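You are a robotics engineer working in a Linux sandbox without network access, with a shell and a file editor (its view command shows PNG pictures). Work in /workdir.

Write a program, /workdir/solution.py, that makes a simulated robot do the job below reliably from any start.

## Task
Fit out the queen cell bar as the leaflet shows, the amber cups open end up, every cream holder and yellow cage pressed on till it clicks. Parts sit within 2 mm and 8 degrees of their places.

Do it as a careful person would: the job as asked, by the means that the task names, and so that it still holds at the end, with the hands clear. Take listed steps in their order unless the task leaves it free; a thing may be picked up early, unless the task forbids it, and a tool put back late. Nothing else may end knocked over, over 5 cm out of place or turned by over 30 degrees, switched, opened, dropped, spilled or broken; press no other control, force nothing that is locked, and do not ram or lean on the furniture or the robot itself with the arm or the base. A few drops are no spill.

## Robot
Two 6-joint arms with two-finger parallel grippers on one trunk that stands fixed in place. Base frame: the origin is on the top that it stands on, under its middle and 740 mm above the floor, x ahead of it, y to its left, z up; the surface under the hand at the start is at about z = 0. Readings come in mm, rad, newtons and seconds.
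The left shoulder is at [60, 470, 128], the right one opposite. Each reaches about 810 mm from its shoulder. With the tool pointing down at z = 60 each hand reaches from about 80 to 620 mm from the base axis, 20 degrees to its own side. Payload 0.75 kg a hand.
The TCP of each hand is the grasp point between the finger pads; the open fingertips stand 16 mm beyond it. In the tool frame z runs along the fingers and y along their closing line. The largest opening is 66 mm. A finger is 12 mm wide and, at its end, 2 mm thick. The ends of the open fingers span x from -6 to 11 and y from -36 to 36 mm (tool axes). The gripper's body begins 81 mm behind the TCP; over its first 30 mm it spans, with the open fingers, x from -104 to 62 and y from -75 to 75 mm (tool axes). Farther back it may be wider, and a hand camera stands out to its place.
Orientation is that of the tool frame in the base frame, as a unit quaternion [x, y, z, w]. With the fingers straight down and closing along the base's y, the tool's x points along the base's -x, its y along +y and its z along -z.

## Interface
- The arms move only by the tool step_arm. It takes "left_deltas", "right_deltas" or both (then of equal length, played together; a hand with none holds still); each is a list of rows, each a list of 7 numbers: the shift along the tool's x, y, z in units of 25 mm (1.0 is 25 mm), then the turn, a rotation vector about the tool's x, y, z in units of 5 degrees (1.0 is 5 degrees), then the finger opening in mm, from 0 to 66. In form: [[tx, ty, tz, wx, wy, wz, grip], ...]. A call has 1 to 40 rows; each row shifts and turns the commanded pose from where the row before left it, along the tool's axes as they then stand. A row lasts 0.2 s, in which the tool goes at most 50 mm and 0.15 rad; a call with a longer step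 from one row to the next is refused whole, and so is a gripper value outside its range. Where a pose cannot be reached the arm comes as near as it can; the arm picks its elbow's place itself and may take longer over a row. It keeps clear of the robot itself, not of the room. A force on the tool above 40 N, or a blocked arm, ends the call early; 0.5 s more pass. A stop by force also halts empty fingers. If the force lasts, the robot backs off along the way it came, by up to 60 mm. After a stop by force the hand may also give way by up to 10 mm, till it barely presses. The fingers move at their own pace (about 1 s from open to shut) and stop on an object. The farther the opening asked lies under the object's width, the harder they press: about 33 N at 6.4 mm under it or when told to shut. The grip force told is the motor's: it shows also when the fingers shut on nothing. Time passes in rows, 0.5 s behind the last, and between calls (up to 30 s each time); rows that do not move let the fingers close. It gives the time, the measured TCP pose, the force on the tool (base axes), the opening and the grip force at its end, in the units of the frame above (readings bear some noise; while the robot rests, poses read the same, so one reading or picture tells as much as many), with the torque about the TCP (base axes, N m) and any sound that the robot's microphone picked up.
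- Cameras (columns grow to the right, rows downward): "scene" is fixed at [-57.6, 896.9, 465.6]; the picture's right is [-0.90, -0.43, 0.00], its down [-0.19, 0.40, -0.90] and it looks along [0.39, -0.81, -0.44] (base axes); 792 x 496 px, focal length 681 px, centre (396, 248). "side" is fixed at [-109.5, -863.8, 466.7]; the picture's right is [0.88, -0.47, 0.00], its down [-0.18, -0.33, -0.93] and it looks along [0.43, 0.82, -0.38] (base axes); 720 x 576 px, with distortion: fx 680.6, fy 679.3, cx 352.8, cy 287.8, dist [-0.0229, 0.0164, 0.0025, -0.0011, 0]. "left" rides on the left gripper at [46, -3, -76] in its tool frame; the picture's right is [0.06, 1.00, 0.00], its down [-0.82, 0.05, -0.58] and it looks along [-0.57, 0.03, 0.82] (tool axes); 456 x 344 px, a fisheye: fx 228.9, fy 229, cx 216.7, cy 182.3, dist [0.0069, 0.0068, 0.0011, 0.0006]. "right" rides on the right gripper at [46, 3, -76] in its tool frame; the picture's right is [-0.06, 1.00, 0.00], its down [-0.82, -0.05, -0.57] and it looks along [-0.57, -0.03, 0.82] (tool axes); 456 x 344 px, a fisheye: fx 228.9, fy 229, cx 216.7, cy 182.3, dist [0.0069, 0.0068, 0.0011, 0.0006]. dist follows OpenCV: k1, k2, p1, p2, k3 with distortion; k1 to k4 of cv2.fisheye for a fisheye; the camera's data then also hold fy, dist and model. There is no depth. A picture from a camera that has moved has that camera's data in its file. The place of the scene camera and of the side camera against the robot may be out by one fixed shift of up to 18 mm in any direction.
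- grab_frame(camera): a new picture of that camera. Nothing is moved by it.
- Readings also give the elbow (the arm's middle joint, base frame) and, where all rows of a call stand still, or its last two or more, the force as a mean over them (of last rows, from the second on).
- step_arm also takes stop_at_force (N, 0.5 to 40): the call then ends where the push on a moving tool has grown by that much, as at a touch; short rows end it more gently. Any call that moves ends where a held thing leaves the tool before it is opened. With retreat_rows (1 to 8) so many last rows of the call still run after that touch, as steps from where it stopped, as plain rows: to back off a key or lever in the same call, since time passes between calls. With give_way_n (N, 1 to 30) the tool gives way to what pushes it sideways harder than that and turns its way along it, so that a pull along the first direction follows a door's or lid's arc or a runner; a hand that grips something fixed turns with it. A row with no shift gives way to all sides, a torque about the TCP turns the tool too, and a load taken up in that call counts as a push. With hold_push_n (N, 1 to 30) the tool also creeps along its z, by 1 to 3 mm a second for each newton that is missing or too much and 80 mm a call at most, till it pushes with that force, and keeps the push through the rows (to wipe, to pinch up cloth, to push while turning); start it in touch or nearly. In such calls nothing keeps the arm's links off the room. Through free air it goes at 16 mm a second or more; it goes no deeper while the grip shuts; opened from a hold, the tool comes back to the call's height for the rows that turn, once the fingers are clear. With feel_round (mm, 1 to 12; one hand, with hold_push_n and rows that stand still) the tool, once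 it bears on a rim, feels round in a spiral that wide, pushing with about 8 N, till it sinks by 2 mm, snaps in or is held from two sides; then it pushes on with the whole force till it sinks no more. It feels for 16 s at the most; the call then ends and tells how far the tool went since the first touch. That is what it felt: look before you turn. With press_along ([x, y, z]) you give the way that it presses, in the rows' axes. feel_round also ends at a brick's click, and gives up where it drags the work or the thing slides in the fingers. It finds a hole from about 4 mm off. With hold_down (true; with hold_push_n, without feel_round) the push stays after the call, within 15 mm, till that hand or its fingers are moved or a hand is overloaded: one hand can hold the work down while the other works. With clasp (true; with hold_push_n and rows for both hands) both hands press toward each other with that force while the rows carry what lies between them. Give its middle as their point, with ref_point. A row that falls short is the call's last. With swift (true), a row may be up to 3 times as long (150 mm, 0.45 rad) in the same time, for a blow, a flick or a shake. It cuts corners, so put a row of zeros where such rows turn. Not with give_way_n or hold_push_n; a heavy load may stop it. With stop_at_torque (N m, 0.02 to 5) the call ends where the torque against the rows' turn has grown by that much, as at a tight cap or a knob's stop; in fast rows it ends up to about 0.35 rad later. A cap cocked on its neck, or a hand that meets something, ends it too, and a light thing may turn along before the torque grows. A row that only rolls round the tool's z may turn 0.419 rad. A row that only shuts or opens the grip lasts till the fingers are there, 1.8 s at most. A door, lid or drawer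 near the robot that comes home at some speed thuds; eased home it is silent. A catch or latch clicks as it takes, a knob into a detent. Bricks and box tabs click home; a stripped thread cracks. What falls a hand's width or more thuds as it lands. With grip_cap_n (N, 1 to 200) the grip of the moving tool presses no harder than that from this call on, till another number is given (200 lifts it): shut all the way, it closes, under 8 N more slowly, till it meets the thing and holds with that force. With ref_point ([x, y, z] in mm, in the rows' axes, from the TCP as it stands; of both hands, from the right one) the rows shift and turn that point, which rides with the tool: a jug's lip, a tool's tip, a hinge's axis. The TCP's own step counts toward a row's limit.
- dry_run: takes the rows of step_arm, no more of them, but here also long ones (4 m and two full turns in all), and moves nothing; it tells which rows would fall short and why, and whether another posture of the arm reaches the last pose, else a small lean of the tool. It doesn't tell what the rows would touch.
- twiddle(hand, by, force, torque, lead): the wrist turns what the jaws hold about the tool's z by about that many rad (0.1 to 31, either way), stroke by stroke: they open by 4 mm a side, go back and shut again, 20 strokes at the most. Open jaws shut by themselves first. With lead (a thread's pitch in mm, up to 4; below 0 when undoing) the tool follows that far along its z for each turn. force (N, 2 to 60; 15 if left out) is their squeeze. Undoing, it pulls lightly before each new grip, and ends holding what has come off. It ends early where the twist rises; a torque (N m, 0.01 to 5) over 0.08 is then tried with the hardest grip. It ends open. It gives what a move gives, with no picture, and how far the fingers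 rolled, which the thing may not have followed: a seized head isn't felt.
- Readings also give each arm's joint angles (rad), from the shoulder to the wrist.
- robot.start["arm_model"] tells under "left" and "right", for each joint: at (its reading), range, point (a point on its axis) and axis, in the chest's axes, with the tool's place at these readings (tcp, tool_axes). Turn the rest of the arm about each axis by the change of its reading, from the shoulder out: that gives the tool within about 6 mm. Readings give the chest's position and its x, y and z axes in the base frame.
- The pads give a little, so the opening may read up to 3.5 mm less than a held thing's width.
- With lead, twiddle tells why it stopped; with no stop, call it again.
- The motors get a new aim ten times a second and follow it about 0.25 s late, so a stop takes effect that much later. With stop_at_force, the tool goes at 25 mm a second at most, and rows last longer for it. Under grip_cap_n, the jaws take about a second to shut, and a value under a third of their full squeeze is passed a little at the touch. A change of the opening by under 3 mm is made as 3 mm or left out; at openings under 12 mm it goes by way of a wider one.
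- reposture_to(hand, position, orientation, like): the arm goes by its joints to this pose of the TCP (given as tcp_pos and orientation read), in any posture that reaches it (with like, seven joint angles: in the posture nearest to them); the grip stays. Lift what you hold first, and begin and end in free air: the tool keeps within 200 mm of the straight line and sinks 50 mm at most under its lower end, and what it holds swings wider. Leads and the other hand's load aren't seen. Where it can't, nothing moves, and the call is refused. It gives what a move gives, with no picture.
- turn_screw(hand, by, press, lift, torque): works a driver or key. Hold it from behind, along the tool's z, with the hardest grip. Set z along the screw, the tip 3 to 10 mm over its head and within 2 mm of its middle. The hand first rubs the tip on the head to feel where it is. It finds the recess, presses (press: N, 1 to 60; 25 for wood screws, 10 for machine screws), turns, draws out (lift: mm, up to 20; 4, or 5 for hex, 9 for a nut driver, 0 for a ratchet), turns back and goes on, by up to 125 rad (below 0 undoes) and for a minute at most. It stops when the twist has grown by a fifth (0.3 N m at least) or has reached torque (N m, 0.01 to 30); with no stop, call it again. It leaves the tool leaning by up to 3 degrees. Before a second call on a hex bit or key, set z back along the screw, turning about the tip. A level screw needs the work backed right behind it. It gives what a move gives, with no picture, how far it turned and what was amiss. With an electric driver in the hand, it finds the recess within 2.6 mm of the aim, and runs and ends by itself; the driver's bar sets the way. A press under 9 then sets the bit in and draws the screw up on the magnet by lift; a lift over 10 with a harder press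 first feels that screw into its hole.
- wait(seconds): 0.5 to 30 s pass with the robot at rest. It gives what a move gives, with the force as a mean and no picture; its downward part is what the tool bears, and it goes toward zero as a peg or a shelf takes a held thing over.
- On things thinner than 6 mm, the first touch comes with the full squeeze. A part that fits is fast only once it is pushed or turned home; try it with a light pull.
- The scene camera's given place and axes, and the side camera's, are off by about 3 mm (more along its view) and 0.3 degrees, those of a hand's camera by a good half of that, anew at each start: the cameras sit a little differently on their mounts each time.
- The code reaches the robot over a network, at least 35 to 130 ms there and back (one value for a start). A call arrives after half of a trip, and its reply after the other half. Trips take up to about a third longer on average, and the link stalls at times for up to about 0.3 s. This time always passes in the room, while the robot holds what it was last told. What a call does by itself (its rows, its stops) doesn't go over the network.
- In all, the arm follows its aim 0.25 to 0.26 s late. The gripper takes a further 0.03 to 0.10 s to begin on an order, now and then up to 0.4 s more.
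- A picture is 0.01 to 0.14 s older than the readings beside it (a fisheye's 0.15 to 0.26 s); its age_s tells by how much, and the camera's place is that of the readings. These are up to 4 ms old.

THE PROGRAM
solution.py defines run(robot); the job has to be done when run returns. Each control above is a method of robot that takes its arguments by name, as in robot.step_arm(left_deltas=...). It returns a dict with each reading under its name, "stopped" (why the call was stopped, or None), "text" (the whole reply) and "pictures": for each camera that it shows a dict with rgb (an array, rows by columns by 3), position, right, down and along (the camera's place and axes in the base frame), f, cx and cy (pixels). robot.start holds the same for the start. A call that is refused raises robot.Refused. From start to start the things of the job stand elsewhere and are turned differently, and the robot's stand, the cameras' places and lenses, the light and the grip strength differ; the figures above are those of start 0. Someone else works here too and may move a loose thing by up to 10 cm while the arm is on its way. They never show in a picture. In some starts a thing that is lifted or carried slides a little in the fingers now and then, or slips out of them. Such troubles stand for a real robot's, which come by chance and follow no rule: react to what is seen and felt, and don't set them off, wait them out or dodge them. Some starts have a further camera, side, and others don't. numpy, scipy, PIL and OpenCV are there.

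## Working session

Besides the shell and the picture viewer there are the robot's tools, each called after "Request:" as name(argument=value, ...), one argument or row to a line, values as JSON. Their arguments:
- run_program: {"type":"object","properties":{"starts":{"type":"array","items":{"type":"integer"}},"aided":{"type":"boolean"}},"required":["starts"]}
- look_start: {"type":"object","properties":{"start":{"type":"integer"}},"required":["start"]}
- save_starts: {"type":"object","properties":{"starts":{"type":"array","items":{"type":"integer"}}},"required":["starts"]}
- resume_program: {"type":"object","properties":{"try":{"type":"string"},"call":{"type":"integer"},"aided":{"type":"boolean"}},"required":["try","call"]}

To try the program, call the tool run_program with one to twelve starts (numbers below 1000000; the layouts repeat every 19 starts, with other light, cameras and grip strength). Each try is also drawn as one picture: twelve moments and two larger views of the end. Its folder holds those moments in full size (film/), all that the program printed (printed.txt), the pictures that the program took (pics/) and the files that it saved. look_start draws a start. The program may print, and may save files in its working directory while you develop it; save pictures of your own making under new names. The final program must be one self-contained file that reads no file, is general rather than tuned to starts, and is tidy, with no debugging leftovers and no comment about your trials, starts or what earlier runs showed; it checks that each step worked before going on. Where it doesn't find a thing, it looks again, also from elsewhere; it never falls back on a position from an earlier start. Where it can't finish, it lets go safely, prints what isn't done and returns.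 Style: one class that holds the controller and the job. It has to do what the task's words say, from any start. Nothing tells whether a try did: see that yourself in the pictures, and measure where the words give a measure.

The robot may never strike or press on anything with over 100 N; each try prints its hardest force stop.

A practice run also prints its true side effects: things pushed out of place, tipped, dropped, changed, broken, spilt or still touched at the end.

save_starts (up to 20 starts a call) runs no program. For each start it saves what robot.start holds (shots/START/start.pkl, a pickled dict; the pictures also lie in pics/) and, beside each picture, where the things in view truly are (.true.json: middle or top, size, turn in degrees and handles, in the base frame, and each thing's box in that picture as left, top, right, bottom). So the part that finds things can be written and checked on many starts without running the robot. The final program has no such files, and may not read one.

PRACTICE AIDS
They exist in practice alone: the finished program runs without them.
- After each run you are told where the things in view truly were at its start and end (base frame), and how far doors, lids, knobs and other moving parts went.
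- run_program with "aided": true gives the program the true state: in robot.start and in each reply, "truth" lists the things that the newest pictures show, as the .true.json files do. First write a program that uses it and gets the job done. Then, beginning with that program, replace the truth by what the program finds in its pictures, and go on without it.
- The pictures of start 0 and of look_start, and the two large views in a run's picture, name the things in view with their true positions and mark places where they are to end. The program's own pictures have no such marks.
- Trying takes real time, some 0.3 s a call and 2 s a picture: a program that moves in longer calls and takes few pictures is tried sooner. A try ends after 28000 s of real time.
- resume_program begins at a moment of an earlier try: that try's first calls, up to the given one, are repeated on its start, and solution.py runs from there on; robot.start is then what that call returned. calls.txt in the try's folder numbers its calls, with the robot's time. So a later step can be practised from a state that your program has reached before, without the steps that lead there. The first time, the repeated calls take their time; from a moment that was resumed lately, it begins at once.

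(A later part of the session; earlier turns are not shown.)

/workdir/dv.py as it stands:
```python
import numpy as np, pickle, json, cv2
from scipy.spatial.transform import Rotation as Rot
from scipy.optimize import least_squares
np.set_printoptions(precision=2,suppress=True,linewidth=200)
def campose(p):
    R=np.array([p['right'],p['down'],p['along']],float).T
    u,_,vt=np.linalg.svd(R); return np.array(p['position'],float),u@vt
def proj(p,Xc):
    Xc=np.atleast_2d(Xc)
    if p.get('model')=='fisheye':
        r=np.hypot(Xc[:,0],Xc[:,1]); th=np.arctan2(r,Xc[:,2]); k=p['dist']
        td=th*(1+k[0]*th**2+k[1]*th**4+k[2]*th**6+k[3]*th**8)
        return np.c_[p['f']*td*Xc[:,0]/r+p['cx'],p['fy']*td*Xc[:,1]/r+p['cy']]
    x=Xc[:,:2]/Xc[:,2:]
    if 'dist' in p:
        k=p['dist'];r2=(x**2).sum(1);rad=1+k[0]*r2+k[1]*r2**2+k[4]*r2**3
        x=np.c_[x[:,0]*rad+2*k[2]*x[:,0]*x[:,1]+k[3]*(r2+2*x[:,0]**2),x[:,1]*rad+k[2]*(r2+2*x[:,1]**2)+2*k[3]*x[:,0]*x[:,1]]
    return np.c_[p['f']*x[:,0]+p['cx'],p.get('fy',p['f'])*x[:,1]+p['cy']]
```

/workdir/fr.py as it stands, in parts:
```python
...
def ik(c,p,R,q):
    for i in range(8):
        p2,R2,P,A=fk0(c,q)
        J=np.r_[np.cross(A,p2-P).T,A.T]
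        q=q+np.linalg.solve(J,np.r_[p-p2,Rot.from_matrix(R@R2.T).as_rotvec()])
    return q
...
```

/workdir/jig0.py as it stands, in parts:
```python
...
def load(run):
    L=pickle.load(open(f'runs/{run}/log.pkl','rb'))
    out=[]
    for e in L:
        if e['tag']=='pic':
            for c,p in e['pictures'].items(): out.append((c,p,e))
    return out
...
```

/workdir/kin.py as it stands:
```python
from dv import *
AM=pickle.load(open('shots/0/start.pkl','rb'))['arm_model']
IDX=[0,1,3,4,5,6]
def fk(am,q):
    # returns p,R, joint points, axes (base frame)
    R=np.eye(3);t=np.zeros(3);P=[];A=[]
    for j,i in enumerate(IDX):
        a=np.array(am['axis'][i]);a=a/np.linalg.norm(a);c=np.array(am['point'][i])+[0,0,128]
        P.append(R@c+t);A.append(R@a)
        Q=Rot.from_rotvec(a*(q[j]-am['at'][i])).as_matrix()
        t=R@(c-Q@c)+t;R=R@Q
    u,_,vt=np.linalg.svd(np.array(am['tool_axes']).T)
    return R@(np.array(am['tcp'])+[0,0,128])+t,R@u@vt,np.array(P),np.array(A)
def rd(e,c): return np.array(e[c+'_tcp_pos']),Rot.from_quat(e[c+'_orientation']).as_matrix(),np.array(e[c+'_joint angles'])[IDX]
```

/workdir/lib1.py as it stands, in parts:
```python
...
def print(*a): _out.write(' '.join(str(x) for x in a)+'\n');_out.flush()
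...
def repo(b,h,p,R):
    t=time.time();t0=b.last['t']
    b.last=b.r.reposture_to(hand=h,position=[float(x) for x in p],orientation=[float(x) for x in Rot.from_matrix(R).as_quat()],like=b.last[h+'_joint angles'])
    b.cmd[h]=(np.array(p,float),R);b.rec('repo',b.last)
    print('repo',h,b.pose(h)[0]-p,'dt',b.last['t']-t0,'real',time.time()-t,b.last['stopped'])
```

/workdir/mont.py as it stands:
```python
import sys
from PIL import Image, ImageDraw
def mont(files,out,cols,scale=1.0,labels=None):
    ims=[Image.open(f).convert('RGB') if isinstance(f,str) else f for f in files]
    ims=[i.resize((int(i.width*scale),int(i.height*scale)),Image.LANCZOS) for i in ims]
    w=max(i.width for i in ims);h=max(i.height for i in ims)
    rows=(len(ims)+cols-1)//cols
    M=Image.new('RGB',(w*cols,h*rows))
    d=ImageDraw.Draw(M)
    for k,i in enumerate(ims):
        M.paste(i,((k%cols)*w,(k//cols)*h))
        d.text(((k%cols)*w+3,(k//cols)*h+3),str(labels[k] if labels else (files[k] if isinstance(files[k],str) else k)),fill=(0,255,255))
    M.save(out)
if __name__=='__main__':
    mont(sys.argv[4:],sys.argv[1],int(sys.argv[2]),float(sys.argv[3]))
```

```bash
cd /workdir && cat > fr2.py <<'E'
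from fr import *
np.set_printoptions(precision=0,suppress=True,linewidth=220)
L=pickle.load(open('runs/005_start1/log.pkl','rb'))
segs=[];
for e in L:
    if e['tag']=='repo': segs.append([e])
    elif e['tag']=='j': segs[-1].append(e)
segs=[s for s in segs if len(s)>5]
for s,c in zip(segs,('left','left','right','right')):
    Q=np.array([rd(e,c)[2] for e in s])*1e3;Qi=np.array([ik(c,*rd(e,c)) for e in s])*1e3;QC=np.array([ik(c,*e['cmd'][c],rd(e,c)[2]) for e in s])*1e3
    print(c,'q',Q[0],'ik-read sd',(Qi-Q).std(0).round(1).tolist(), 'mean',(Qi-Q).mean(0).round(1).tolist())
    for j in range(6):
        best=min((np.std(np.clip(Q[:-1,j],QC[1:,j]-g-d,QC[1:,j]-g+d)-Q[1:,j])**2+np.mean(np.clip(Q[:-1,j],QC[1:,j]-g-d,QC[1:,j]-g+d)-Q[1:,j])**2,g,d) for g in np.arange(-30,10,.5) for d in np.arange(0,20,.5))
        print('   j',j,'rms %.1f g %.1f d %.1f'%(best[0]**.5,*best[1:]))
    if s is segs[0]:
        for j in(1,2,4):
            print('c',QC[:,j]-QC[0,j]);print('m',Q[:,j]-QC[0,j])
E
python3 fr2.py
```

```text
left q [1082.  571. 1094.    0. 1504. 1073.] ik-read sd [0.7, 1.0, 1.4, 0.9, 1.4, 0.9] mean [0.2, 0.0, -0.3, -1.0, -0.3, 1.5]
   j 0 rms 1.5 g 0.0 d 6.0
   j 1 rms 1.7 g -23.0 d 13.0
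   j 2 rms 3.3 g -7.5 d 8.5
   j 3 rms 2.1 g -0.5 d 2.5
   j 4 rms 3.7 g -2.0 d 1.0
   j 5 rms 2.4 g 2.5 d 7.0
c [  0.  36.  32.  38.  36.  18.   3.   3.   1.  26.   9.  -1.   0.  -6.   9.   0.  -3.  11.  16.  11.   7.  27.  15.  21.  21.  23.  19.  17.  19.  39.  39.  38.  36.  21.  10.  14.  19. -25. -25. -31. -28.]
m [ 7. 49. 49. 52. 52. 52. 42. 38. 35. 35. 35. 33. 33. 26. 26. 26. 26. 24. 29. 29. 29. 36. 35. 36. 36. 36. 36. 36. 36. 45. 49. 50. 50. 50. 45. 45. 45. 15. 10.  7.  5.]
c [  0. -28. -26. -30. -28.   3.   8.   7.  11.  15.  29.  32.  35.   7.  14.  20.  19. -10.   3.  -2.  -3.  18.   9.  15.  11. -16. -25. -30. -30.  21.   1.  -4.  -1. -38. -35. -33. -33.  14.  -0.  -6.  -5.]
m [ 21. -19. -21. -26. -26.  -3.   4.   9.  16.  20.  30.  34.  35.  25.  25.  25.  25.   2.   2.   2.   2.  16.  20.  21.  23.  -0.  -5.  -7. -10.  25.  21.  13.  11. -28. -28. -28. -28.   9.  13.   7.   6.]
c [  0. -15.  -5. -12. -12. -27. -23. -20. -20. -25. -10.  -3.  -6.  14.  25.  22.  20.  12.  14.   9.  11.  -4. -12. -10. -13.   2. -13. -15. -16.  11.  30.  21.  24. -10.   1.   7.   7. -27. -36. -37. -33.]
m [ -0. -10.   6.  -8.  -8. -24. -17. -20. -24. -22.  -8.  -1.  -1.  14.  20.  21.  27.  18.  20.  18.   9.  -1.  -7. -13. -13.   6. -15. -17. -17.   9.  27.  23.  25.  -3.   4.  13.   4. -22. -36. -33. -29.]
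left q [ 646.  -56. 2068.  326. 1302. 1052.] ik-read sd [0.8, 0.8, 0.8, 1.1, 1.2, 1.1] mean [0.4, -0.1, -0.4, -0.8, 0.3, 1.4]
   j 0 rms 1.6 g -0.5 d 6.0
   j 1 rms 1.7 g -12.0 d 8.5
   j 2 rms 1.6 g -10.5 d 7.5
   j 3 rms 2.2 g 2.0 d 3.5
   j 4 rms 2.5 g 1.0 d 1.5
   j 5 rms 3.3 g 0.5 d 5.0
right q [1080.  569. 1094.    3. 1504. 1070.] ik-read sd [0.6, 0.9, 1.3, 0.8, 1.4, 1.1] mean [-0.0, -0.1, -0.4, -0.6, 0.0, 0.9]
   j 0 rms 1.7 g 1.0 d 5.5
   j 1 rms 2.5 g -21.5 d 12.5
   j 2 rms 3.9 g -11.5 d 7.5
   j 3 rms 2.3 g 0.0 d 2.0
   j 4 rms 3.5 g 0.0 d 4.0
   j 5 rms 1.9 g 2.0 d 3.5
right q [ 799.   89. 1902.   91. 1511.  255.] ik-read sd [0.8, 0.8, 1.0, 0.8, 0.8, 1.2] mean [0.0, -0.4, -0.1, -0.4, -0.5, 0.6]
   j 0 rms 1.3 g -0.5 d 4.5
   j 1 rms 1.6 g -15.5 d 8.5
   j 2 rms 2.5 g -8.0 d 7.5
   j 3 rms 1.8 g 0.0 d 3.0
   j 4 rms 2.6 g 2.0 d 3.0
   j 5 rms 3.2 g 1.5 d 4.0
```

```bash
cd /workdir && cat > fg.py <<'E'
from kin import *
from PIL import Image
from mont import mont
L=pickle.load(open('runs/003_start0/log.pkl','rb'))
V=[(e['left_opening'],e['pictures']['left'],e) for e in L if e['tag']=='pic' and 'left' in e['pictures']]
print([v[0] for v in V])
# resample into a pinhole view along tool axes so that opening is a pure horizontal shift
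ims=[]
for op,p,e in (V[-3],V[-1],V[-2]):
    pt,Rt,_=rd(e,'left');C,R=campose(p);Ct=Rt.T@(C-pt);Rc=Rt.T@R
    print(Ct,Rc)
    a=np.radians(35);F=np.array([[0,1,0],[-np.cos(a),0,-np.sin(a)],[-np.sin(a),0,np.cos(a)]]).T
    u,v=np.meshgrid(np.arange(-800,800),np.arange(-200,330))
    d=np.c_[u.ravel(),v.ravel(),np.full(u.size,600)]@F.T
    uv=proj(p,d@Rc).reshape(*u.shape,2).astype(np.float32)
    im=cv2.remap(p['rgb'],uv[...,0],uv[...,1],cv2.INTER_CUBIC);im=(255*(im/255)**.6).astype(np.uint8)
    for k in range(0,1600,100): cv2.line(im,(k,0),(k,530),(0,255,255),1)
    for k in range(0,530,100): cv2.line(im,(0,k),(1600,k),(0,255,255),1)
    ims.append(Image.fromarray(im))
mont(ims,'v/a.png',1,1)
E
python3 fg.py
```

```text
[66.0, 66.0, 66.0, 66.0, 66.0, 66.0, 66.0, 66.0, 66.0, 0.0, 25.1]
[ 47.24  -1.99 -76.5 ] [[ 0.06 -0.82 -0.57]
 [ 1.    0.05  0.03]
 [ 0.   -0.57  0.82]]
[ 47.17  -2.24 -76.75] [[ 0.06 -0.82 -0.57]
 [ 1.    0.05  0.03]
 [ 0.   -0.57  0.82]]
[ 47.17  -2.18 -76.75] [[ 0.06 -0.82 -0.57]
 [ 1.    0.05  0.03]
 [ 0.   -0.57  0.82]]
```

View /workdir/v/a.png

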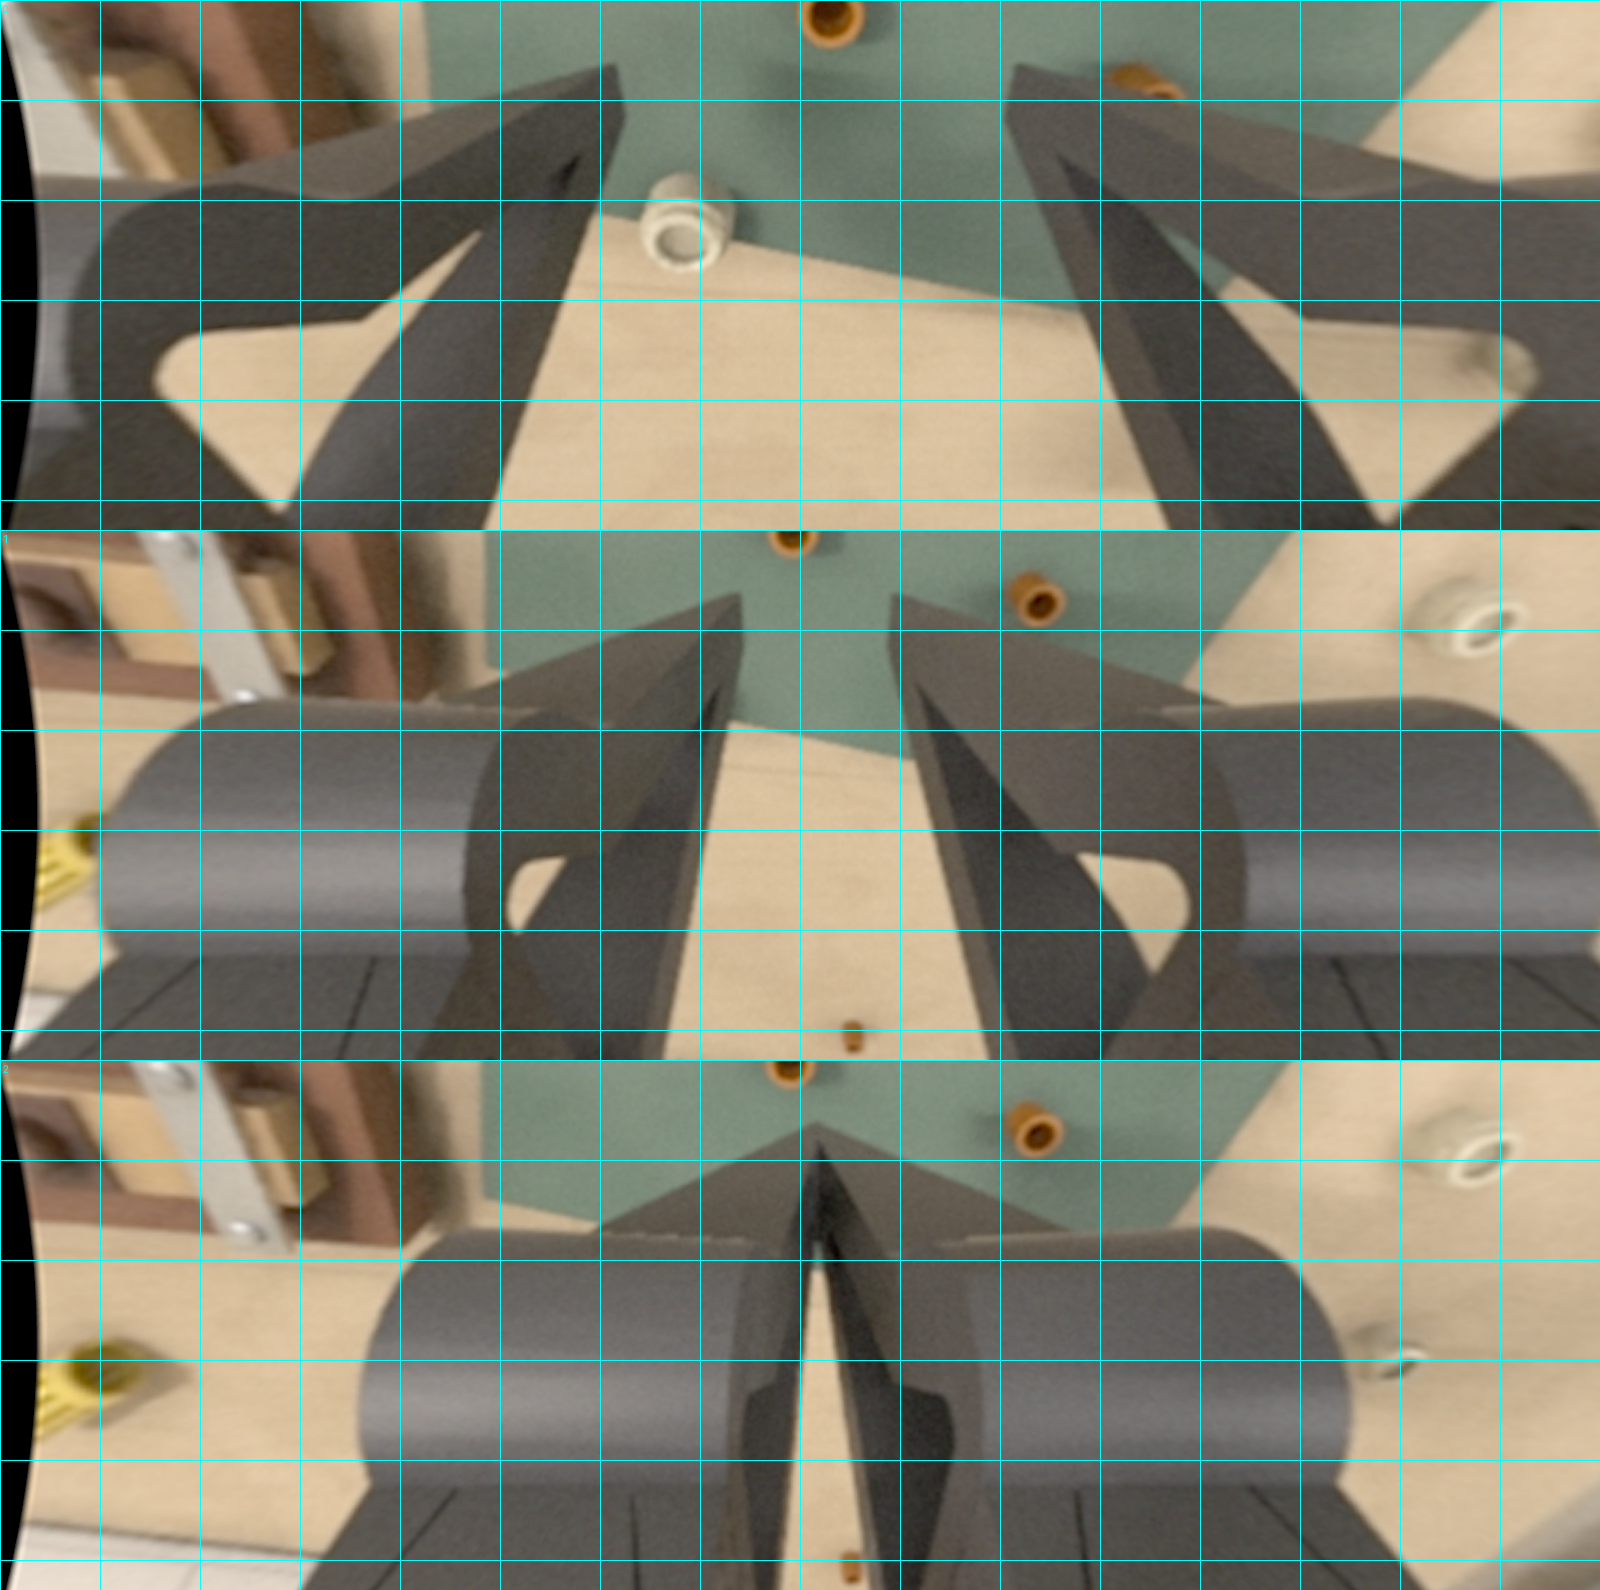

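```bash
cd /workdir && mkdir -p src && cat > src/10_head.py <<'E'
"""Fits out the queen cell bar: holders on the studs, cups in the holders, cages over the cups."""
import itertools
from types import SimpleNamespace as Record

import cv2
import numpy as np
from scipy import ndimage
from scipy.spatial.transform import Rotation

HANDS = ("left", "right")
MOVING_JOINTS = [0, 1, 3, 4, 5, 6]
EX, EY, UP = np.eye(3)
TOOL_DOWN = np.diag([-1.0, 1.0, -1.0])

# The arm: masses in kg, give of the joints in rad per N m, their slack in rad (bare, per N m).
LINK_MASSES = (0.8, 0.7, 0.8)
JOINT_GIVE = np.array([0.0, 3.4, 2.8, 0.0, 0.0, 0.0]) * 1e-3
JOINT_SLACK = np.array([4.8, 2.5, 6.8, 2.2, 1.5, 4.0]) * 1e-3
SLACK_PER_LOAD = np.array([0.0, 1.35, 0.0, 0.0, 0.0, 0.0]) * 1e-3
# Spread of the calibration's unknowns: joint offsets, joint flex, camera shift, camera turn.
CALIBRATION_SPREAD = np.r_[0.02, 0.02, 0.02, 0.05, 0.05, 0.07, 0.001, 0.002, 0.005, 0.005,
                           [2.0] * 3, [0.004] * 3]

# One finger's outline as its camera sees it (tool frame, y from the pad's face, mm):
# outer knuckle, near corner of the tip, far corner of the tip, far edge of the pad.
FINGER_OUTLINE = np.array([[17.6, 19.3, -30.5], [7.6, 0.0, 18.0], [-2.0, 0.0, 18.0], [-20.6, 4.5, -43.3]])

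# The jig in its own frame (y along the bar), as boxes: y of the middle, half x, half y, foot, top.
JIG_FOOT = 5.0
SOCKET_YS = (-75.0, -25.0, 25.0, 75.0)
JIG_BOXES = np.array([[0, 34.3, 144.1, 0, 19.3], [0, 13.1, 129.7, 19.3, 31.6]]
                     + [[y, 12.3, 12.35, 31.6, 32.8] for y in SOCKET_YS]
                     + [[y, 27.8, 7.8, 32.5, 34.5] for y in (-116, 116)]) + [0, 0, 0, JIG_FOOT, JIG_FOOT]
PLATE_TOP = JIG_BOXES[2, 4]


def unit(v):
    v = np.asarray(v, float)
    return v / np.maximum(np.linalg.norm(v, axis=-1, keepdims=True), 1e-12)


def turn(vector):
    """The rotation matrix of a rotation vector."""
    return cv2.Rodrigues(np.asarray(vector, float))[0]


def turn_of(matrix):
    return Rotation.from_matrix(matrix).as_rotvec()


def about(axis, degrees):
    return turn(np.radians(degrees) * np.asarray(axis, float))


def angle_between(a, b):
    return np.degrees(np.arccos(np.clip(np.dot(unit(a), unit(b)), -1, 1)))


def nearest_rotation(matrix):
    u, _, vt = np.linalg.svd(np.asarray(matrix, float))
    return u @ vt


def jacobian(function, x, steps):
    """The function's value at x and its derivatives by forward differences."""
    value = function(x)
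    columns = [(function(x + step * e) - value) / step for step, e in zip(steps, np.eye(len(x)))]
    return value, np.array(columns).T


def sample(image, pixels, interpolation=cv2.INTER_LINEAR):
    pixels = np.asarray(pixels, np.float32)
    return cv2.remap(image, pixels[..., 0], pixels[..., 1], interpolation)


def to_pixels(lens, points):
    """Projects points of the camera's frame through a fisheye."""
    radius = np.maximum(np.hypot(points[..., 0], points[..., 1]), 1e-9)
    theta = np.arctan2(radius, points[..., 2])
    bent = theta * np.polyval([*lens.dist[::-1], 1.0], theta ** 2)
    return points[..., :2] * (bent / radius)[..., None] * lens.focal + lens.centre


def to_rays(lens, pixels):
    flat = (np.asarray(pixels, float) - lens.centre) / lens.focal
    bent = np.maximum(np.linalg.norm(flat, axis=-1), 1e-9)
    theta = bent
    for _ in range(8):
        theta = bent / np.polyval([*lens.dist[::-1], 1.0], theta ** 2)
    return np.concatenate([flat * (np.sin(theta) / bent)[..., None], np.cos(theta)[..., None]], -1)


def rays_hit_box(points, eye, low, high):
    """Tells for each point whether the box lies between it and the eye."""
    way = eye - points + 1e-9
    first, second = (low - points) / way, (high - points) / way
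    enter, leave = np.minimum(first, second).max(1), np.maximum(first, second).min(1)
    return (enter < leave) & (leave > 0) & (enter < 1)


class Setback(Exception):
    """A step did not work; the job looks again and goes on."""

E
cat > src/20_arm.py <<'E'

class QueenCellBar:
    """The controller of both arms and the job."""

    def __init__(self, robot):
        self.robot = robot
        self.reply = robot.start
        self.arms = {hand: self.build_arm(hand) for hand in HANDS}
        self.jig = None
        self.jig_sightings = []
        self.fitted = {kind: [False] * 4 for kind in ("holder", "cup", "cage")}

    # ------------------------------------------------------------------ kinematics

    def build_arm(self, hand):
        """Takes an arm's dimensions from the robot's own model."""
        start = self.robot.start
        model = start["arm_model"][hand]
        chest = np.array(start["chest axes"], float).T
        points = np.array(model["point"], float)[MOVING_JOINTS] @ chest.T + start["chest position"]
        tcp = chest @ model["tcp"] + start["chest position"]
        shoulder, elbow, wrist = points[1], points[2], points[4]
        upper = np.linalg.norm(elbow - shoulder)
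        side = chest @ model["axis"][1]
        lean = np.arctan2((elbow - shoulder) @ np.cross(side, UP), (elbow - shoulder)[2])
        arm = Record(hand=hand, shoulder=shoulder, upper=upper, fore=np.linalg.norm(wrist - elbow),
                     tool=np.linalg.norm(tcp - wrist), crank=lean - model["at"][1],
                     sense=np.sign(model["axis"][0][2]), limits=np.array(model["range"])[MOVING_JOINTS],
                     calibration=np.zeros(len(CALIBRATION_SPREAD)), finger_fit=None,
                     bias=np.zeros(6), play=np.zeros(6), grip=66.0, held=None, lens=None)
        arm.q = self.read_joints(arm)
        arm.command = arm.q + self.sag(arm, arm.q)
        return arm

    @staticmethod
    def chain(arm, q):
        """The tool's place and axes at these joint angles, with a point and the axis of each joint."""
        base = turn(UP * arm.sense * q[0])
        side = base[:, 1]
        elbow = arm.shoulder + arm.upper * (base @ [np.sin(q[1] + arm.crank), 0, np.cos(q[1] + arm.crank)])
        fore = base @ turn(EY * (q[1] + q[2])) @ turn(UP * arm.sense * q[3])
        wrist = elbow + arm.fore * fore[:, 2]
        axes = fore @ turn(EY * q[4]) @ turn(UP * arm.sense * q[5])
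        return (wrist + arm.tool * axes[:, 2], axes,
                np.array([arm.shoulder, arm.shoulder, elbow, wrist, wrist, wrist]),
                np.array([UP * arm.sense, side, side, fore[:, 2] * arm.sense, fore[:, 1], axes[:, 2] * arm.sense]))

    @staticmethod
    def postures(arm, place, axes):
        """Both sets of joint angles (wrist bent either way) that reach a pose; none if it is too far."""
        reach = place - arm.tool * axes[:, 2] - arm.shoulder
        span, a, b = np.linalg.norm(reach), arm.upper, arm.fore
        if not abs(a - b) + 1 < span < a + b - 1e-3:
            return []
        heading, slope = np.arctan2(reach[1], reach[0]), np.arctan2(np.hypot(*reach[:2]), reach[2])
        shoulder = slope - np.arccos((a * a + span * span - b * b) / (2 * a * span)) - arm.crank
        fore = slope + np.arccos((b * b + span * span - a * a) / (2 * b * span))
        w = (turn(UP * heading) @ turn(EY * fore)).T @ axes
        bend = np.arccos(np.clip(w[2, 2], -1, 1))
        return [np.array([arm.sense * heading, shoulder, fore - shoulder,
                          arm.sense * np.arctan2(s * w[1, 2], s * w[0, 2]), s * bend,
                          arm.sense * np.arctan2(s * w[2, 1], -s * w[2, 0])]) for s in (1, -1)]

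    def nearest_posture(self, arm, place, axes, like):
        found = [like + (q - like + np.pi) % (2 * np.pi) - np.pi for q in self.postures(arm, place, axes)]
        return min(found, key=lambda q: np.abs(q - like).sum(), default=None)

    def loads(self, arm, q):
        """The torque that the arm's own weight puts on each joint, in N m."""
        place, axes, points, joint_axes = self.chain(arm, q)
        centres = (0.4 * points[1] + 0.6 * points[2], (points[2] + points[4]) / 2, place - 110 * axes[:, 2])
        torques = np.zeros(6)
        for mass, centre, carriers in zip(LINK_MASSES, centres, (2, 3, 6)):
            lever = (centre - points[:carriers]) * 9.81e-3 * mass
            torques[:carriers] += lever[:, 0] * joint_axes[:carriers, 1] - lever[:, 1] * joint_axes[:carriers, 0]
        return torques

    def sag(self, arm, q):
        return -JOINT_GIVE * self.loads(arm, q)

    def slack(self, arm, q):
        return JOINT_SLACK + SLACK_PER_LOAD * np.abs(self.loads(arm, q))

    def joint_errors(self, arm, q, calibration=None):
        """How far the links truly stand from the motors' readings."""
        calibration = arm.calibration if calibration is None else calibration
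        return calibration[:6] + np.r_[0, calibration[6:10], 0] * self.loads(arm, q)

    def pose(self, arm, q=None, calibration=None):
        """The tool's true place and axes at these readings (by default the present ones)."""
        q = arm.q if q is None else q
        return self.chain(arm, q + self.joint_errors(arm, q, calibration))[:2]

    def solve(self, arm, place, axes, like=None):
        """The readings at which the tool truly has this pose, or None."""
        like = arm.q if like is None else like
        q = self.nearest_posture(arm, place, axes, like + arm.calibration[:6])
        return None if q is None else q - self.joint_errors(arm, q)

    def read_joints(self, arm):
        """The joint readings, refined by the finer reading of the tool's pose."""
        rough = np.array(self.reply[f"{arm.hand}_joint angles"], float)[MOVING_JOINTS]
        axes = Rotation.from_quat(self.reply[f"{arm.hand}_orientation"]).as_matrix()
        return self.refine_joints(arm, rough, np.array(self.reply[f"{arm.hand}_tcp_pos"], float), axes, 0.002)

    def refine_joints(self, arm, rough, place, axes, axes_spread):
        now, now_axes, points, joint_axes = self.chain(arm, rough)
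        rows = np.r_[np.cross(joint_axes, now - points).T / 0.1, joint_axes.T / axes_spread, np.eye(6) / 0.002]
        gaps = np.r_[(place - now) / 0.1, turn_of(axes @ now_axes.T) / axes_spread, np.zeros(6)]
        return rough + np.linalg.lstsq(rows, gaps, rcond=None)[0]

    # ------------------------------------------------------------------ motion

    def take(self, reply):
        """Notes a reply's readings, and where each joint stands within its slack."""
        self.reply = reply
        for arm in self.arms.values():
            arm.q = self.read_joints(arm)
            lag, slack = arm.command - arm.q - self.sag(arm, arm.q), self.slack(arm, arm.q)
            arm.play = np.clip(lag - arm.bias, -slack, slack)
            arm.bias = np.clip(lag - arm.play, -0.03, 0.03)
        return reply

    def opening(self, arm):
        return self.reply[f"{arm.hand}_opening"]

    def send(self, arm, commands, rest=0, **options):
        """Plays a list of joint commands as rows of step_arm, then some rows that stand still."""
        commands = list(commands) + [commands[-1] if len(commands) else arm.command] * rest
        for first in range(0, len(commands), 40):
            batch = commands[first:first + 40]
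            poses = [self.chain(arm, q)[:2] for q in [arm.command] + batch]
            rows = [[*(axes.T @ (end - start) / 25), *(np.degrees(turn_of(axes.T @ end_axes)) / 5), arm.grip]
                    for (start, axes), (end, end_axes) in zip(poses, poses[1:])]
            reply = self.robot.step_arm(**{f"{arm.hand}_deltas": np.array(rows).tolist()}, **options)
            arm.command = batch[-1]
            self.take(reply)
            if reply["stopped"]:
                break
        return self.reply

    def aim_for(self, arm, q, motion):
        """The command that brings the joints to q, each coming from the side that its motion tells."""
        play = np.where(np.abs(motion) > 4e-4, np.sign(motion) * self.slack(arm, q), arm.play)
        return q + self.sag(arm, q) + arm.bias + play

    def follow(self, arm, path, **options):
        """Moves along a list of joint readings."""
        return self.send(arm, [self.aim_for(arm, q, q - arm.q) for q in path], **options)

    def line(self, arm, place, axes, step, start=None):
        """Joint readings along a straight line to a pose, step mm apart at most."""
        q = arm.q if start is None else start
        here, here_axes = self.pose(arm, q)
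        swing = turn_of(axes @ here_axes.T)
        count = int(max(np.linalg.norm(place - here) / step, np.linalg.norm(swing) / 0.08)) + 1
        path = []
        for share in np.arange(1, count + 1) / count:
            q = self.solve(arm, here + share * (place - here), turn(share * swing) @ here_axes, q)
            if q is None:
                raise Setback("a place is out of reach")
            path.append(q)
        return path

    def glide(self, arm, place, axes=None, step=12.0, **options):
        return self.follow(arm, self.line(arm, place, self.pose(arm)[1] if axes is None else axes, step), **options)

    def reposture(self, arm, q):
        """Goes by the joints to these readings; this also makes the commanded pose known again."""
        command = q + self.sag(arm, q)
        place, axes = self.chain(arm, command)[:2]
        reply = self.robot.reposture_to(hand=arm.hand, position=place.tolist(),
                                        orientation=Rotation.from_matrix(axes).as_quat().tolist(),
                                        like=np.insert(command, 2, 0.0).tolist())
        arm.command, arm.bias = command, np.zeros(6)
        return self.take(reply)

    def settle(self, arm, place, axes, tip, tolerance=0.4, height_tolerance=1.0, tries=10):
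        """Nudges the joints till a point of the tool lies where that pose would put it."""
        goal = place + axes @ tip
        weights = np.r_[1, 1, tolerance / height_tolerance, [25.0] * 3]
        for attempt in range(tries + 1):
            here, here_axes, points, joint_axes = self.chain(arm, arm.q + self.joint_errors(arm, arm.q))
            point = here + here_axes @ tip
            error = np.r_[goal - point, turn_of(axes @ here_axes.T)]
            if attempt == tries or (np.linalg.norm(error[:2]) < tolerance and abs(error[2]) < height_tolerance
                                    and np.linalg.norm(error[3:]) < 0.025):
                return error[:3]
            rates = np.r_[np.cross(joint_axes, point - points).T, joint_axes.T] * weights[:, None]
            choices = []
            for used in itertools.product((0, 1), repeat=3):
                free = np.array(used + (1, 1, 1), bool)
                motion = np.zeros(6)
                motion[free] = np.linalg.solve(rates[:, free].T @ rates[:, free] + 30 * np.eye(free.sum()),
                                               rates[:, free].T @ (error * weights))
                reversals = (motion[:3] * arm.play[:3] < 0).sum()
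                cost = ((rates @ motion - error * weights) ** 2).sum() + (0.3 * sum(used) + reversals) * tolerance ** 2
                choices.append((cost, motion))
            motion = min(choices, key=lambda choice: choice[0])[1]
            self.send(arm, [self.aim_for(arm, arm.q + motion, motion)])

    def set_grip(self, arm, opening, **options):
        arm.grip = float(opening)
        return self.send(arm, [], rest=2, **options)
E
cat > src/30_view.py <<'E'

    # ------------------------------------------------------------------ pictures

    def look(self, arm):
        """A picture of this hand's camera, once the arm is at rest."""
        self.send(arm, [], rest=1)
        return self.make_view(arm, self.robot.grab_frame(camera=arm.hand)["pictures"][arm.hand])

    def make_view(self, arm, picture):
        place = np.array(picture["position"], float)
        axes = nearest_rotation(np.array([picture["right"], picture["down"], picture["along"]]).T)
        image = np.asarray(picture["rgb"], np.float32)
        if arm.lens is None:
            tcp, tool_axes = self.chain(arm, arm.q)[:2]
            lens = Record(focal=np.array([picture["f"], picture["fy"]]), dist=list(picture["dist"]),
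                          centre=np.array([picture["cx"], picture["cy"]]),
                          place=tool_axes.T @ (place - tcp), axes=tool_axes.T @ axes)
            lens.rays = to_rays(lens, np.moveaxis(np.indices(image.shape[:2])[::-1], 0, -1))
            arm.lens = lens
        tool_axes = axes @ arm.lens.axes.T
        q = self.refine_joints(arm, arm.q, place - tool_axes @ arm.lens.place, tool_axes, 0.0003)
        view = Record(arm=arm, lens=arm.lens, q=q, image=image, opening=self.opening(arm))
        return self.place_view(view)

    def mount(self, arm, calibration=None):
        """The camera's true place and axes in the tool's frame."""
        calibration = arm.calibration if calibration is None else calibration
        return arm.lens.place + calibration[10:13], turn(calibration[13:16]) @ arm.lens.axes

    def camera_pose(self, arm, q, calibration=None):
        tcp, tool_axes = self.pose(arm, q, calibration)
        place, axes = self.mount(arm, calibration)
        return tcp + tool_axes @ place, tool_axes @ axes

    def place_view(self, view):
        """Gives a view the camera pose that the calibration now tells, and a mask of what the fingers leave free."""
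        view.eye, view.axes = self.camera_pose(view.arm, view.q)
        view.free = self.free_pixels(view.arm, view.opening, margin=1.0 if view.arm.finger_fit else 3.5)
        return view

    def free_pixels(self, arm, opening, margin):
        eye, axes = self.mount(arm)
        ahead = unit(axes[:, 2] * [1, 0, 1])
        frame = np.array([EY, np.cross(ahead, EY), ahead]).T
        rays = arm.lens.rays @ axes.T @ frame
        across, down = np.moveaxis(rays[..., :2] / np.maximum(rays[..., 2:], 1e-3), -1, 0)
        free = arm.lens.rays[..., 2] > np.cos(np.radians(57))
        for side in (-1, 1):
            outline = ((FINGER_OUTLINE + [0, opening / 2, 0]) * [1, side, 1] - eye) @ frame
            knuckle, near, far, heel = outline[:, :2] / outline[:, 2:] * [side, 1]
            beyond = far + 4 * (heel - far)
            slack = margin / 100
            inner = np.interp(down, [near[1], far[1], beyond[1]], [near[0], far[0], beyond[0]])
            upper = np.interp(side * across, [near[0], knuckle[0]], [near[1], knuckle[1] - 0.01])
            free &= (side * across < inner - slack) | (down < upper - slack)
        return free

    @staticmethod
    def project(view, points):
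        return to_pixels(view.lens, (np.asarray(points, float) - view.eye) @ view.axes)

    @staticmethod
    def is_free(view, pixels):
        return sample(view.free.astype(np.uint8), np.atleast_2d(pixels)[None] if np.ndim(pixels) < 3 else pixels,
                      cv2.INTER_NEAREST).reshape(np.shape(pixels)[:-1]) > 0

    @staticmethod
    def find_edges(view, pixels, normals, reach):
        """Along each normal, the offset and height of the steepest rise in brightness."""
        offsets = np.arange(-reach - 1, reach + 1.01, 0.5)
        profiles = sample(view.image[..., 1], pixels[:, None] + offsets[:, None] * normals[:, None], cv2.INTER_CUBIC)
        rises = profiles[:, 2:] - profiles[:, :-2]
        best = rises[:, 1:-1].argmax(1) + 1
        before, peak, after = (rises[np.arange(len(pixels)), best + k] for k in (-1, 0, 1))
        shift = 0.25 * (before - after) / np.minimum(before - 2 * peak + after, -1e-6)
        return offsets[best + 1] + np.clip(shift, -0.5, 0.5), np.where((peak >= before) & (peak >= after), peak, 0)

    def fit_edges(self, view, points, tangents, brighter, camera, prior, reaches, usable):
        """Fits the six numbers of camera(x) so that the model's edges meet those in the picture."""
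        def pixels_of(x, these):
            eye, axes = camera(x)
            return to_pixels(view.lens, (these - eye) @ axes)

        x = np.zeros(6)
        for reach in reaches:
            pixels = pixels_of(x, points)
            normals = unit(pixels_of(x, points + tangents) - pixels)[:, ::-1] * [1, -1]
            normals *= np.sign(((pixels_of(x, points + brighter) - pixels) * normals).sum(1))[:, None]
            offsets, rises = self.find_edges(view, pixels, normals, reach)
            tried = usable(pixels + normals * (reach + 1)) & usable(pixels - normals * (reach + 1))
            good = tried & (rises > 4)
            if good.sum() < 12:
                return None
            found = (pixels + normals * offsets[:, None])[good]
            for _ in range(4):
                gaps, rates = jacobian(lambda y: ((pixels_of(y, points[good]) - found) * normals[good]).sum(1),
                                       x, [1e-2] * 3 + [1e-4] * 3)
                weights = 1 / (1 + (gaps / (reach / 4)) ** 2) / (0.5 * reach) ** 2
                information = rates.T @ (rates * weights[:, None])
                x = x - np.linalg.solve(information + prior, rates.T @ (gaps * weights) + prior @ x)
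        close = (np.abs(gaps) < 0.7).sum()
        return Record(x=x, information=information, prior=prior, count=close, share=close / tried.sum())

    # ------------------------------------------------------------------ the jig and the calibration

    def fit_fingers(self, view):
        """Finds from the open fingers' outline how the camera sits on the gripper."""
        points, tangents, outward = [], [], []
        for side in (-1, 1):
            outline = (FINGER_OUTLINE + [0, view.opening / 2, 0]) * [1, side, 1]
            for a, b, shares, away in ((0, 1, np.linspace(0.35, 0.95, 14), EX), (1, 2, np.linspace(0.25, 0.75, 5), -side * EY),
                                       (2, 3, np.linspace(0.05, 0.8, 18), -side * EY)):
                points += [outline[a] + share * (outline[b] - outline[a]) for share in shares]
                tangents += [unit(outline[b] - outline[a])] * len(shares)
                outward += [away] * len(shares)
        arm = view.arm
        return self.fit_edges(view, np.array(points), np.array(tangents), np.array(outward),
                              lambda x: self.mount(arm, np.r_[np.zeros(10), x]), np.diag(CALIBRATION_SPREAD[10:] ** -2),
                              (12, 6, 3, 2), lambda pixels: np.ones(len(pixels), bool))

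    def jig_edges(self, eye, hiding=()):
        """Points on the jig's contrasting edges that an eye sees, their directions and their brighter sides."""
        base_ys = np.arange(-140, 141, 5.0)
        gap_ys = np.r_[[y + d for y in (-50, 0, 50) for d in range(-9, 10, 3)],
                       [y + d for y in (-98, 98) for d in range(-6, 7, 3)]]
        across = np.arange(-9, 10, 3.0)
        edges = [(0, 0, -1, base_ys[np.abs(base_ys) > 48], 1), (0, 0, 1, base_ys, 1)]
        for side in (-1, 1):
            edges += [(0, 1, side, np.arange(-30, 31, 5.0), 1), (1, 0, side, gap_ys, -1), (1, 1, side, across, -1)]
            edges += [(box, 1, side, across, 1) for box in range(2, 6)]
            for box in (6, 7):
                edges += [(box, 1, side, np.array([-25, -22, -19, 19, 22, 25]), -1), (box, 0, side, np.arange(-5, 6, 3.3), -1)]
        points, outward, brighter, owners = [], [], [], []
        for box, axis, side, spots, sign in edges:
            middle, half_x, half_y, foot, top = JIG_BOXES[box]
            normal = side * np.eye(3)[axis]
            face = middle * EY + normal * (half_x, half_y)[axis]
            height = foot if (eye - face) @ normal > 0 else top
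            points += [face + spot * np.eye(3)[1 - axis] + height * UP for spot in spots]
            outward += [normal] * len(spots)
            brighter += [sign * normal] * len(spots)
            owners += [box] * len(spots)
        points, owners, seen = np.array(points), np.array(owners), np.ones(len(points), bool)
        studs = [[y, 7, 7, PLATE_TOP, PLATE_TOP + 7] for y in SOCKET_YS]
        for box, (middle, half_x, half_y, foot, top) in enumerate([*JIG_BOXES, *studs, *hiding]):
            margin = np.where((owners == box) | (box < 2) | ((owners == 1) & (box < 6)), -0.2, 1.0)[:, None]
            seen &= ~rays_hit_box(points, eye, np.array([-half_x, middle - half_y, foot]) - margin,
                                  np.array([half_x, middle + half_y, top]) + margin)
        return points[seen], np.cross(UP, np.array(outward)[seen]), np.array(brighter)[seen]

    @staticmethod
    def jig_frame(jig):
        return np.array([jig[0], jig[1], 0.0]), turn(UP * jig[2])

    def socket(self, index):
        """The middle of a socket plate's top."""
        origin, axes = self.jig_frame(self.jig)
        return origin + axes @ [0, SOCKET_YS[index], PLATE_TOP]

    def seek_jig(self, view):
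        """Seeks the jig anywhere in a picture, by its plan. Gives a score and its place and turn."""
        cell, height = 3.0, PLATE_TOP - 5
        xs, ys = np.arange(-100, 700, cell), np.arange(-600, 600, cell)
        pixels = self.project(view, np.stack([*np.meshgrid(xs, ys, indexing="ij"), np.full((len(xs), len(ys)), height)], -1))
        free = self.is_free(view, pixels).astype(np.float32)
        plan = np.log(sample(view.image[..., 1], pixels) + 5)
        plan = np.clip(plan - np.median(plan[free > 0]), -1.0, 0) * free
        grid = np.stack(np.meshgrid(*[np.arange(-55, 56) * cell] * 2, indexing="ij"), -1)
        best = (0.0, None)
        for yaw in np.radians(np.arange(-88, 90, 4)):
            x, y = np.abs(np.moveaxis(grid @ turn(UP * yaw)[:2, :2], -1, 0))
            base, bar = (x < 35) & (y < 145), (x < 13) & (y < 130)
            light = bar & (np.abs(np.abs(y - 50) - 25) > 12)
            weights = -1.0 * base + 4.0 * light + 0.8 * ((x < 50) & (y < 160) & (x > 38))
            scores = cv2.filter2D(plan, -1, (weights / base.sum()).astype(np.float32), borderType=cv2.BORDER_CONSTANT)
            i, j = np.unravel_index(scores.argmax(), scores.shape)
            if scores[i, j] > best[0]:
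                best = (scores[i, j], np.array([xs[i], ys[j], yaw]))
        return best

    def fit_jig(self, view, jig, spread, search=0, hiding=()):
        """The camera's pose in the jig's frame; spread is how far (mm, rad) it may be from the expected one."""
        origin, jig_axes = self.jig_frame(jig)
        eye, axes = jig_axes.T @ (view.eye - origin), jig_axes.T @ view.axes
        points, tangents, brighter = self.jig_edges(eye, hiding)
        if search:
            shifts = np.array(list(itertools.product(range(-search, search + 1), repeat=2)))
            sides = [to_pixels(view.lens, (points + 3 * sign * brighter - eye) @ axes) + shifts[:, None] for sign in (1, -1)]
            contrast = sample(view.image[..., 1], sides[0]) - sample(view.image[..., 1], sides[1])
            du, dv = shifts[(contrast * self.is_free(view, sides[0]) * self.is_free(view, sides[1])).sum(1).argmax()]
            axes = axes @ turn(np.array([dv, -du, 0]) / view.lens.focal[0])
        fit = self.fit_edges(view, points, tangents, brighter, lambda x: (eye + x[:3], turn(x[3:]) @ axes),
                             np.diag(np.repeat(spread, 3) ** -2.0), (5, 4, 3, 2, 1.5) if search else (4, 2.5, 1.5),
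                             lambda pixels: self.is_free(view, pixels))
        if fit is None or fit.count < 45 or fit.share < 0.6:
            return None
        fit.eye, fit.axes, fit.arm, fit.q = eye + fit.x[:3], turn(fit.x[3:]) @ axes, view.arm, view.q
        return fit

    def calibrate(self):
        """Solves for both arms' errors and the jig's place from all sightings of the jig and the fingers."""
        size = len(CALIBRATION_SPREAD)
        state = np.r_[self.arms["left"].calibration, self.arms["right"].calibration, self.jig]
        prior = np.diag(np.r_[CALIBRATION_SPREAD, CALIBRATION_SPREAD, 1e3, 1e3, 1.0] ** -2.0)
        scatter = np.diag(np.repeat([0.4, 0.0015], 3) ** 2)
        steps = np.r_[CALIBRATION_SPREAD * 1e-3, 1e-2, 1e-2, 1e-5]
        for _ in range(3):
            normal, slope = prior.copy(), prior @ np.r_[state[:-3], 0, 0, 0]
            for k, arm in enumerate(self.arms.values()):
                if arm.finger_fit:
                    own = slice(k * size + 10, k * size + 16)
                    normal[own, own] += arm.finger_fit.information
                    slope[own] += arm.finger_fit.information @ (state[own] - arm.finger_fit.x)
            for fit in self.jig_sightings:
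                def gap(unknowns):
                    eye, axes = self.camera_pose(fit.arm, fit.q, unknowns[:size])
                    origin, jig_axes = self.jig_frame(unknowns[size:])
                    return np.r_[jig_axes.T @ (eye - origin) - fit.eye, turn_of(jig_axes.T @ axes @ fit.axes.T)]

                own = np.r_[np.arange(size) + size * HANDS.index(fit.arm.hand), 2 * size + np.arange(3)]
                error, rates = jacobian(gap, state[own], steps)
                weight = np.linalg.inv(np.linalg.inv(fit.information + 1e-6 * np.eye(6)) + scatter)
                fit.misfit = error @ weight @ error
                weight /= 1 + fit.misfit / 200 if len(self.jig_sightings) > 6 and fit.settled else 1
                fit.settled = True
                normal[np.ix_(own, own)] += rates.T @ weight @ rates
                slope[own] += rates.T @ weight @ error
            state = state - np.linalg.solve(normal, slope)
        self.arms["left"].calibration, self.arms["right"].calibration, self.jig = np.split(state, [size, 2 * size])

    def note_jig(self, fit):
        fit.settled = False
        self.jig_sightings.append(fit)
        self.calibrate()
E
cat > devlib.py <<'E'
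import pickle, glob, sys, time, os, numpy as np
np.set_printoptions(precision=2,suppress=True,linewidth=200)
def source(): return ''.join(open(f).read() for f in sorted(glob.glob('/workdir/src/*.py')))
def load():
    open('/workdir/built.py','w').write(source())
    import importlib,built; return importlib.reload(built)
class Fake:
    def __init__(s,start): s.start=start
E
cat > fg2.py <<'E'
from devlib import *
M=load()
# finger outline from all start pictures
F=[]
for it in range(1):
  for s in range(19):
    st=pickle.load(open(f'shots/{s}/start.pkl','rb'));J=M.QueenCellBar(Fake(st))
    for h,a in J.arms.items():
        v=J.make_view(a,st['pictures'][h]);f=J.fit_fingers(v)
        if s==0: print(a.upper,a.fore,a.tool,a.crank,a.q,J.chain(a,a.q)[0],st[h+'_tcp_pos'])
        F.append(np.r_[a.lens.place,f.x[:3],np.degrees(f.x[3:]),f.count,f.share,a.lens.place+f.x[:3]])
F=np.array(F)
for k in(0,1): print(F[k::2].mean(0),F[k::2].std(0),sep='\n')
print(F[:10])
E
python3 fg2.py
```

```text
305.9036776503349 300.00599994000123 199.7384790169386 0.19601342588567652 [ 0.64 -0.19  1.61  0.    1.74  0.63] [296.69 295.41 280.  ] [296.7, 295.4, 280.0]
305.858889032181 300.0327482125909 199.74586353664492 0.19579892477270966 [0.98 0.71 0.51 0.   1.95 0.97] [349.4 -41.1 221.7] [349.4, -41.1, 221.7]
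[ 46.66  -2.63 -76.62  -0.6   -0.34   0.72   0.01  -0.01  -0.06  63.11   0.85  46.06  -2.97 -75.9 ]
[0.63 0.57 0.2  1.66 0.82 1.65 0.04 0.04 0.06 1.45 0.02 1.51 0.62 1.66]
[ 46.46   2.77 -76.37  -1.41   0.13   0.04  -0.04  -0.05   0.08  62.37   0.84  45.05   2.89 -76.33]
[0.34 0.31 0.28 1.55 1.08 1.53 0.04 0.03 0.08 2.34 0.03 1.48 1.22 1.57]
[[ 47.19  -2.12 -76.8   -0.91  -0.71  -0.84   0.    -0.04  -0.04  64.     0.86  46.28  -2.83 -77.64]
 [ 46.25   2.75 -76.67  -0.14   0.75  -0.78  -0.06  -0.06   0.07  65.     0.88  46.11   3.5  -77.45]
 [ 45.67  -2.07 -76.32  -0.3   -1.16   0.42   0.04  -0.07  -0.1   63.     0.85  45.37  -3.24 -75.9 ]
 [ 46.59   2.59 -76.17  -1.83  -0.07   1.12  -0.05  -0.04   0.07  62.     0.84  44.75   2.52 -75.05]
 [ 46.48  -2.17 -76.5   -0.12  -0.31   0.17  -0.    -0.02  -0.05  60.     0.81  46.35  -2.48 -76.33]
 [ 47.07   2.38 -75.72  -3.26  -0.94  -0.85  -0.01  -0.11   0.05  61.     0.82  43.81   1.44 -76.57]
 [ 47.09  -1.98 -76.69  -1.03  -1.06   1.74   0.04  -0.01  -0.07  60.     0.81  46.05  -3.04 -74.95]
 [ 46.23   2.45 -76.62   0.31  -1.05  -0.08  -0.04   0.03   0.09  62.     0.84  46.54   1.4  -76.7 ]
 [ 46.98  -3.04 -76.39  -2.23   0.62   1.65  -0.02  -0.05  -0.12  61.     0.82  44.75  -2.42 -74.73]
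 [ 46.26   2.8  -76.21  -2.8   -0.17   0.21  -0.08  -0.07   0.23  61.     0.82  43.46   2.63 -76.  ]]
```

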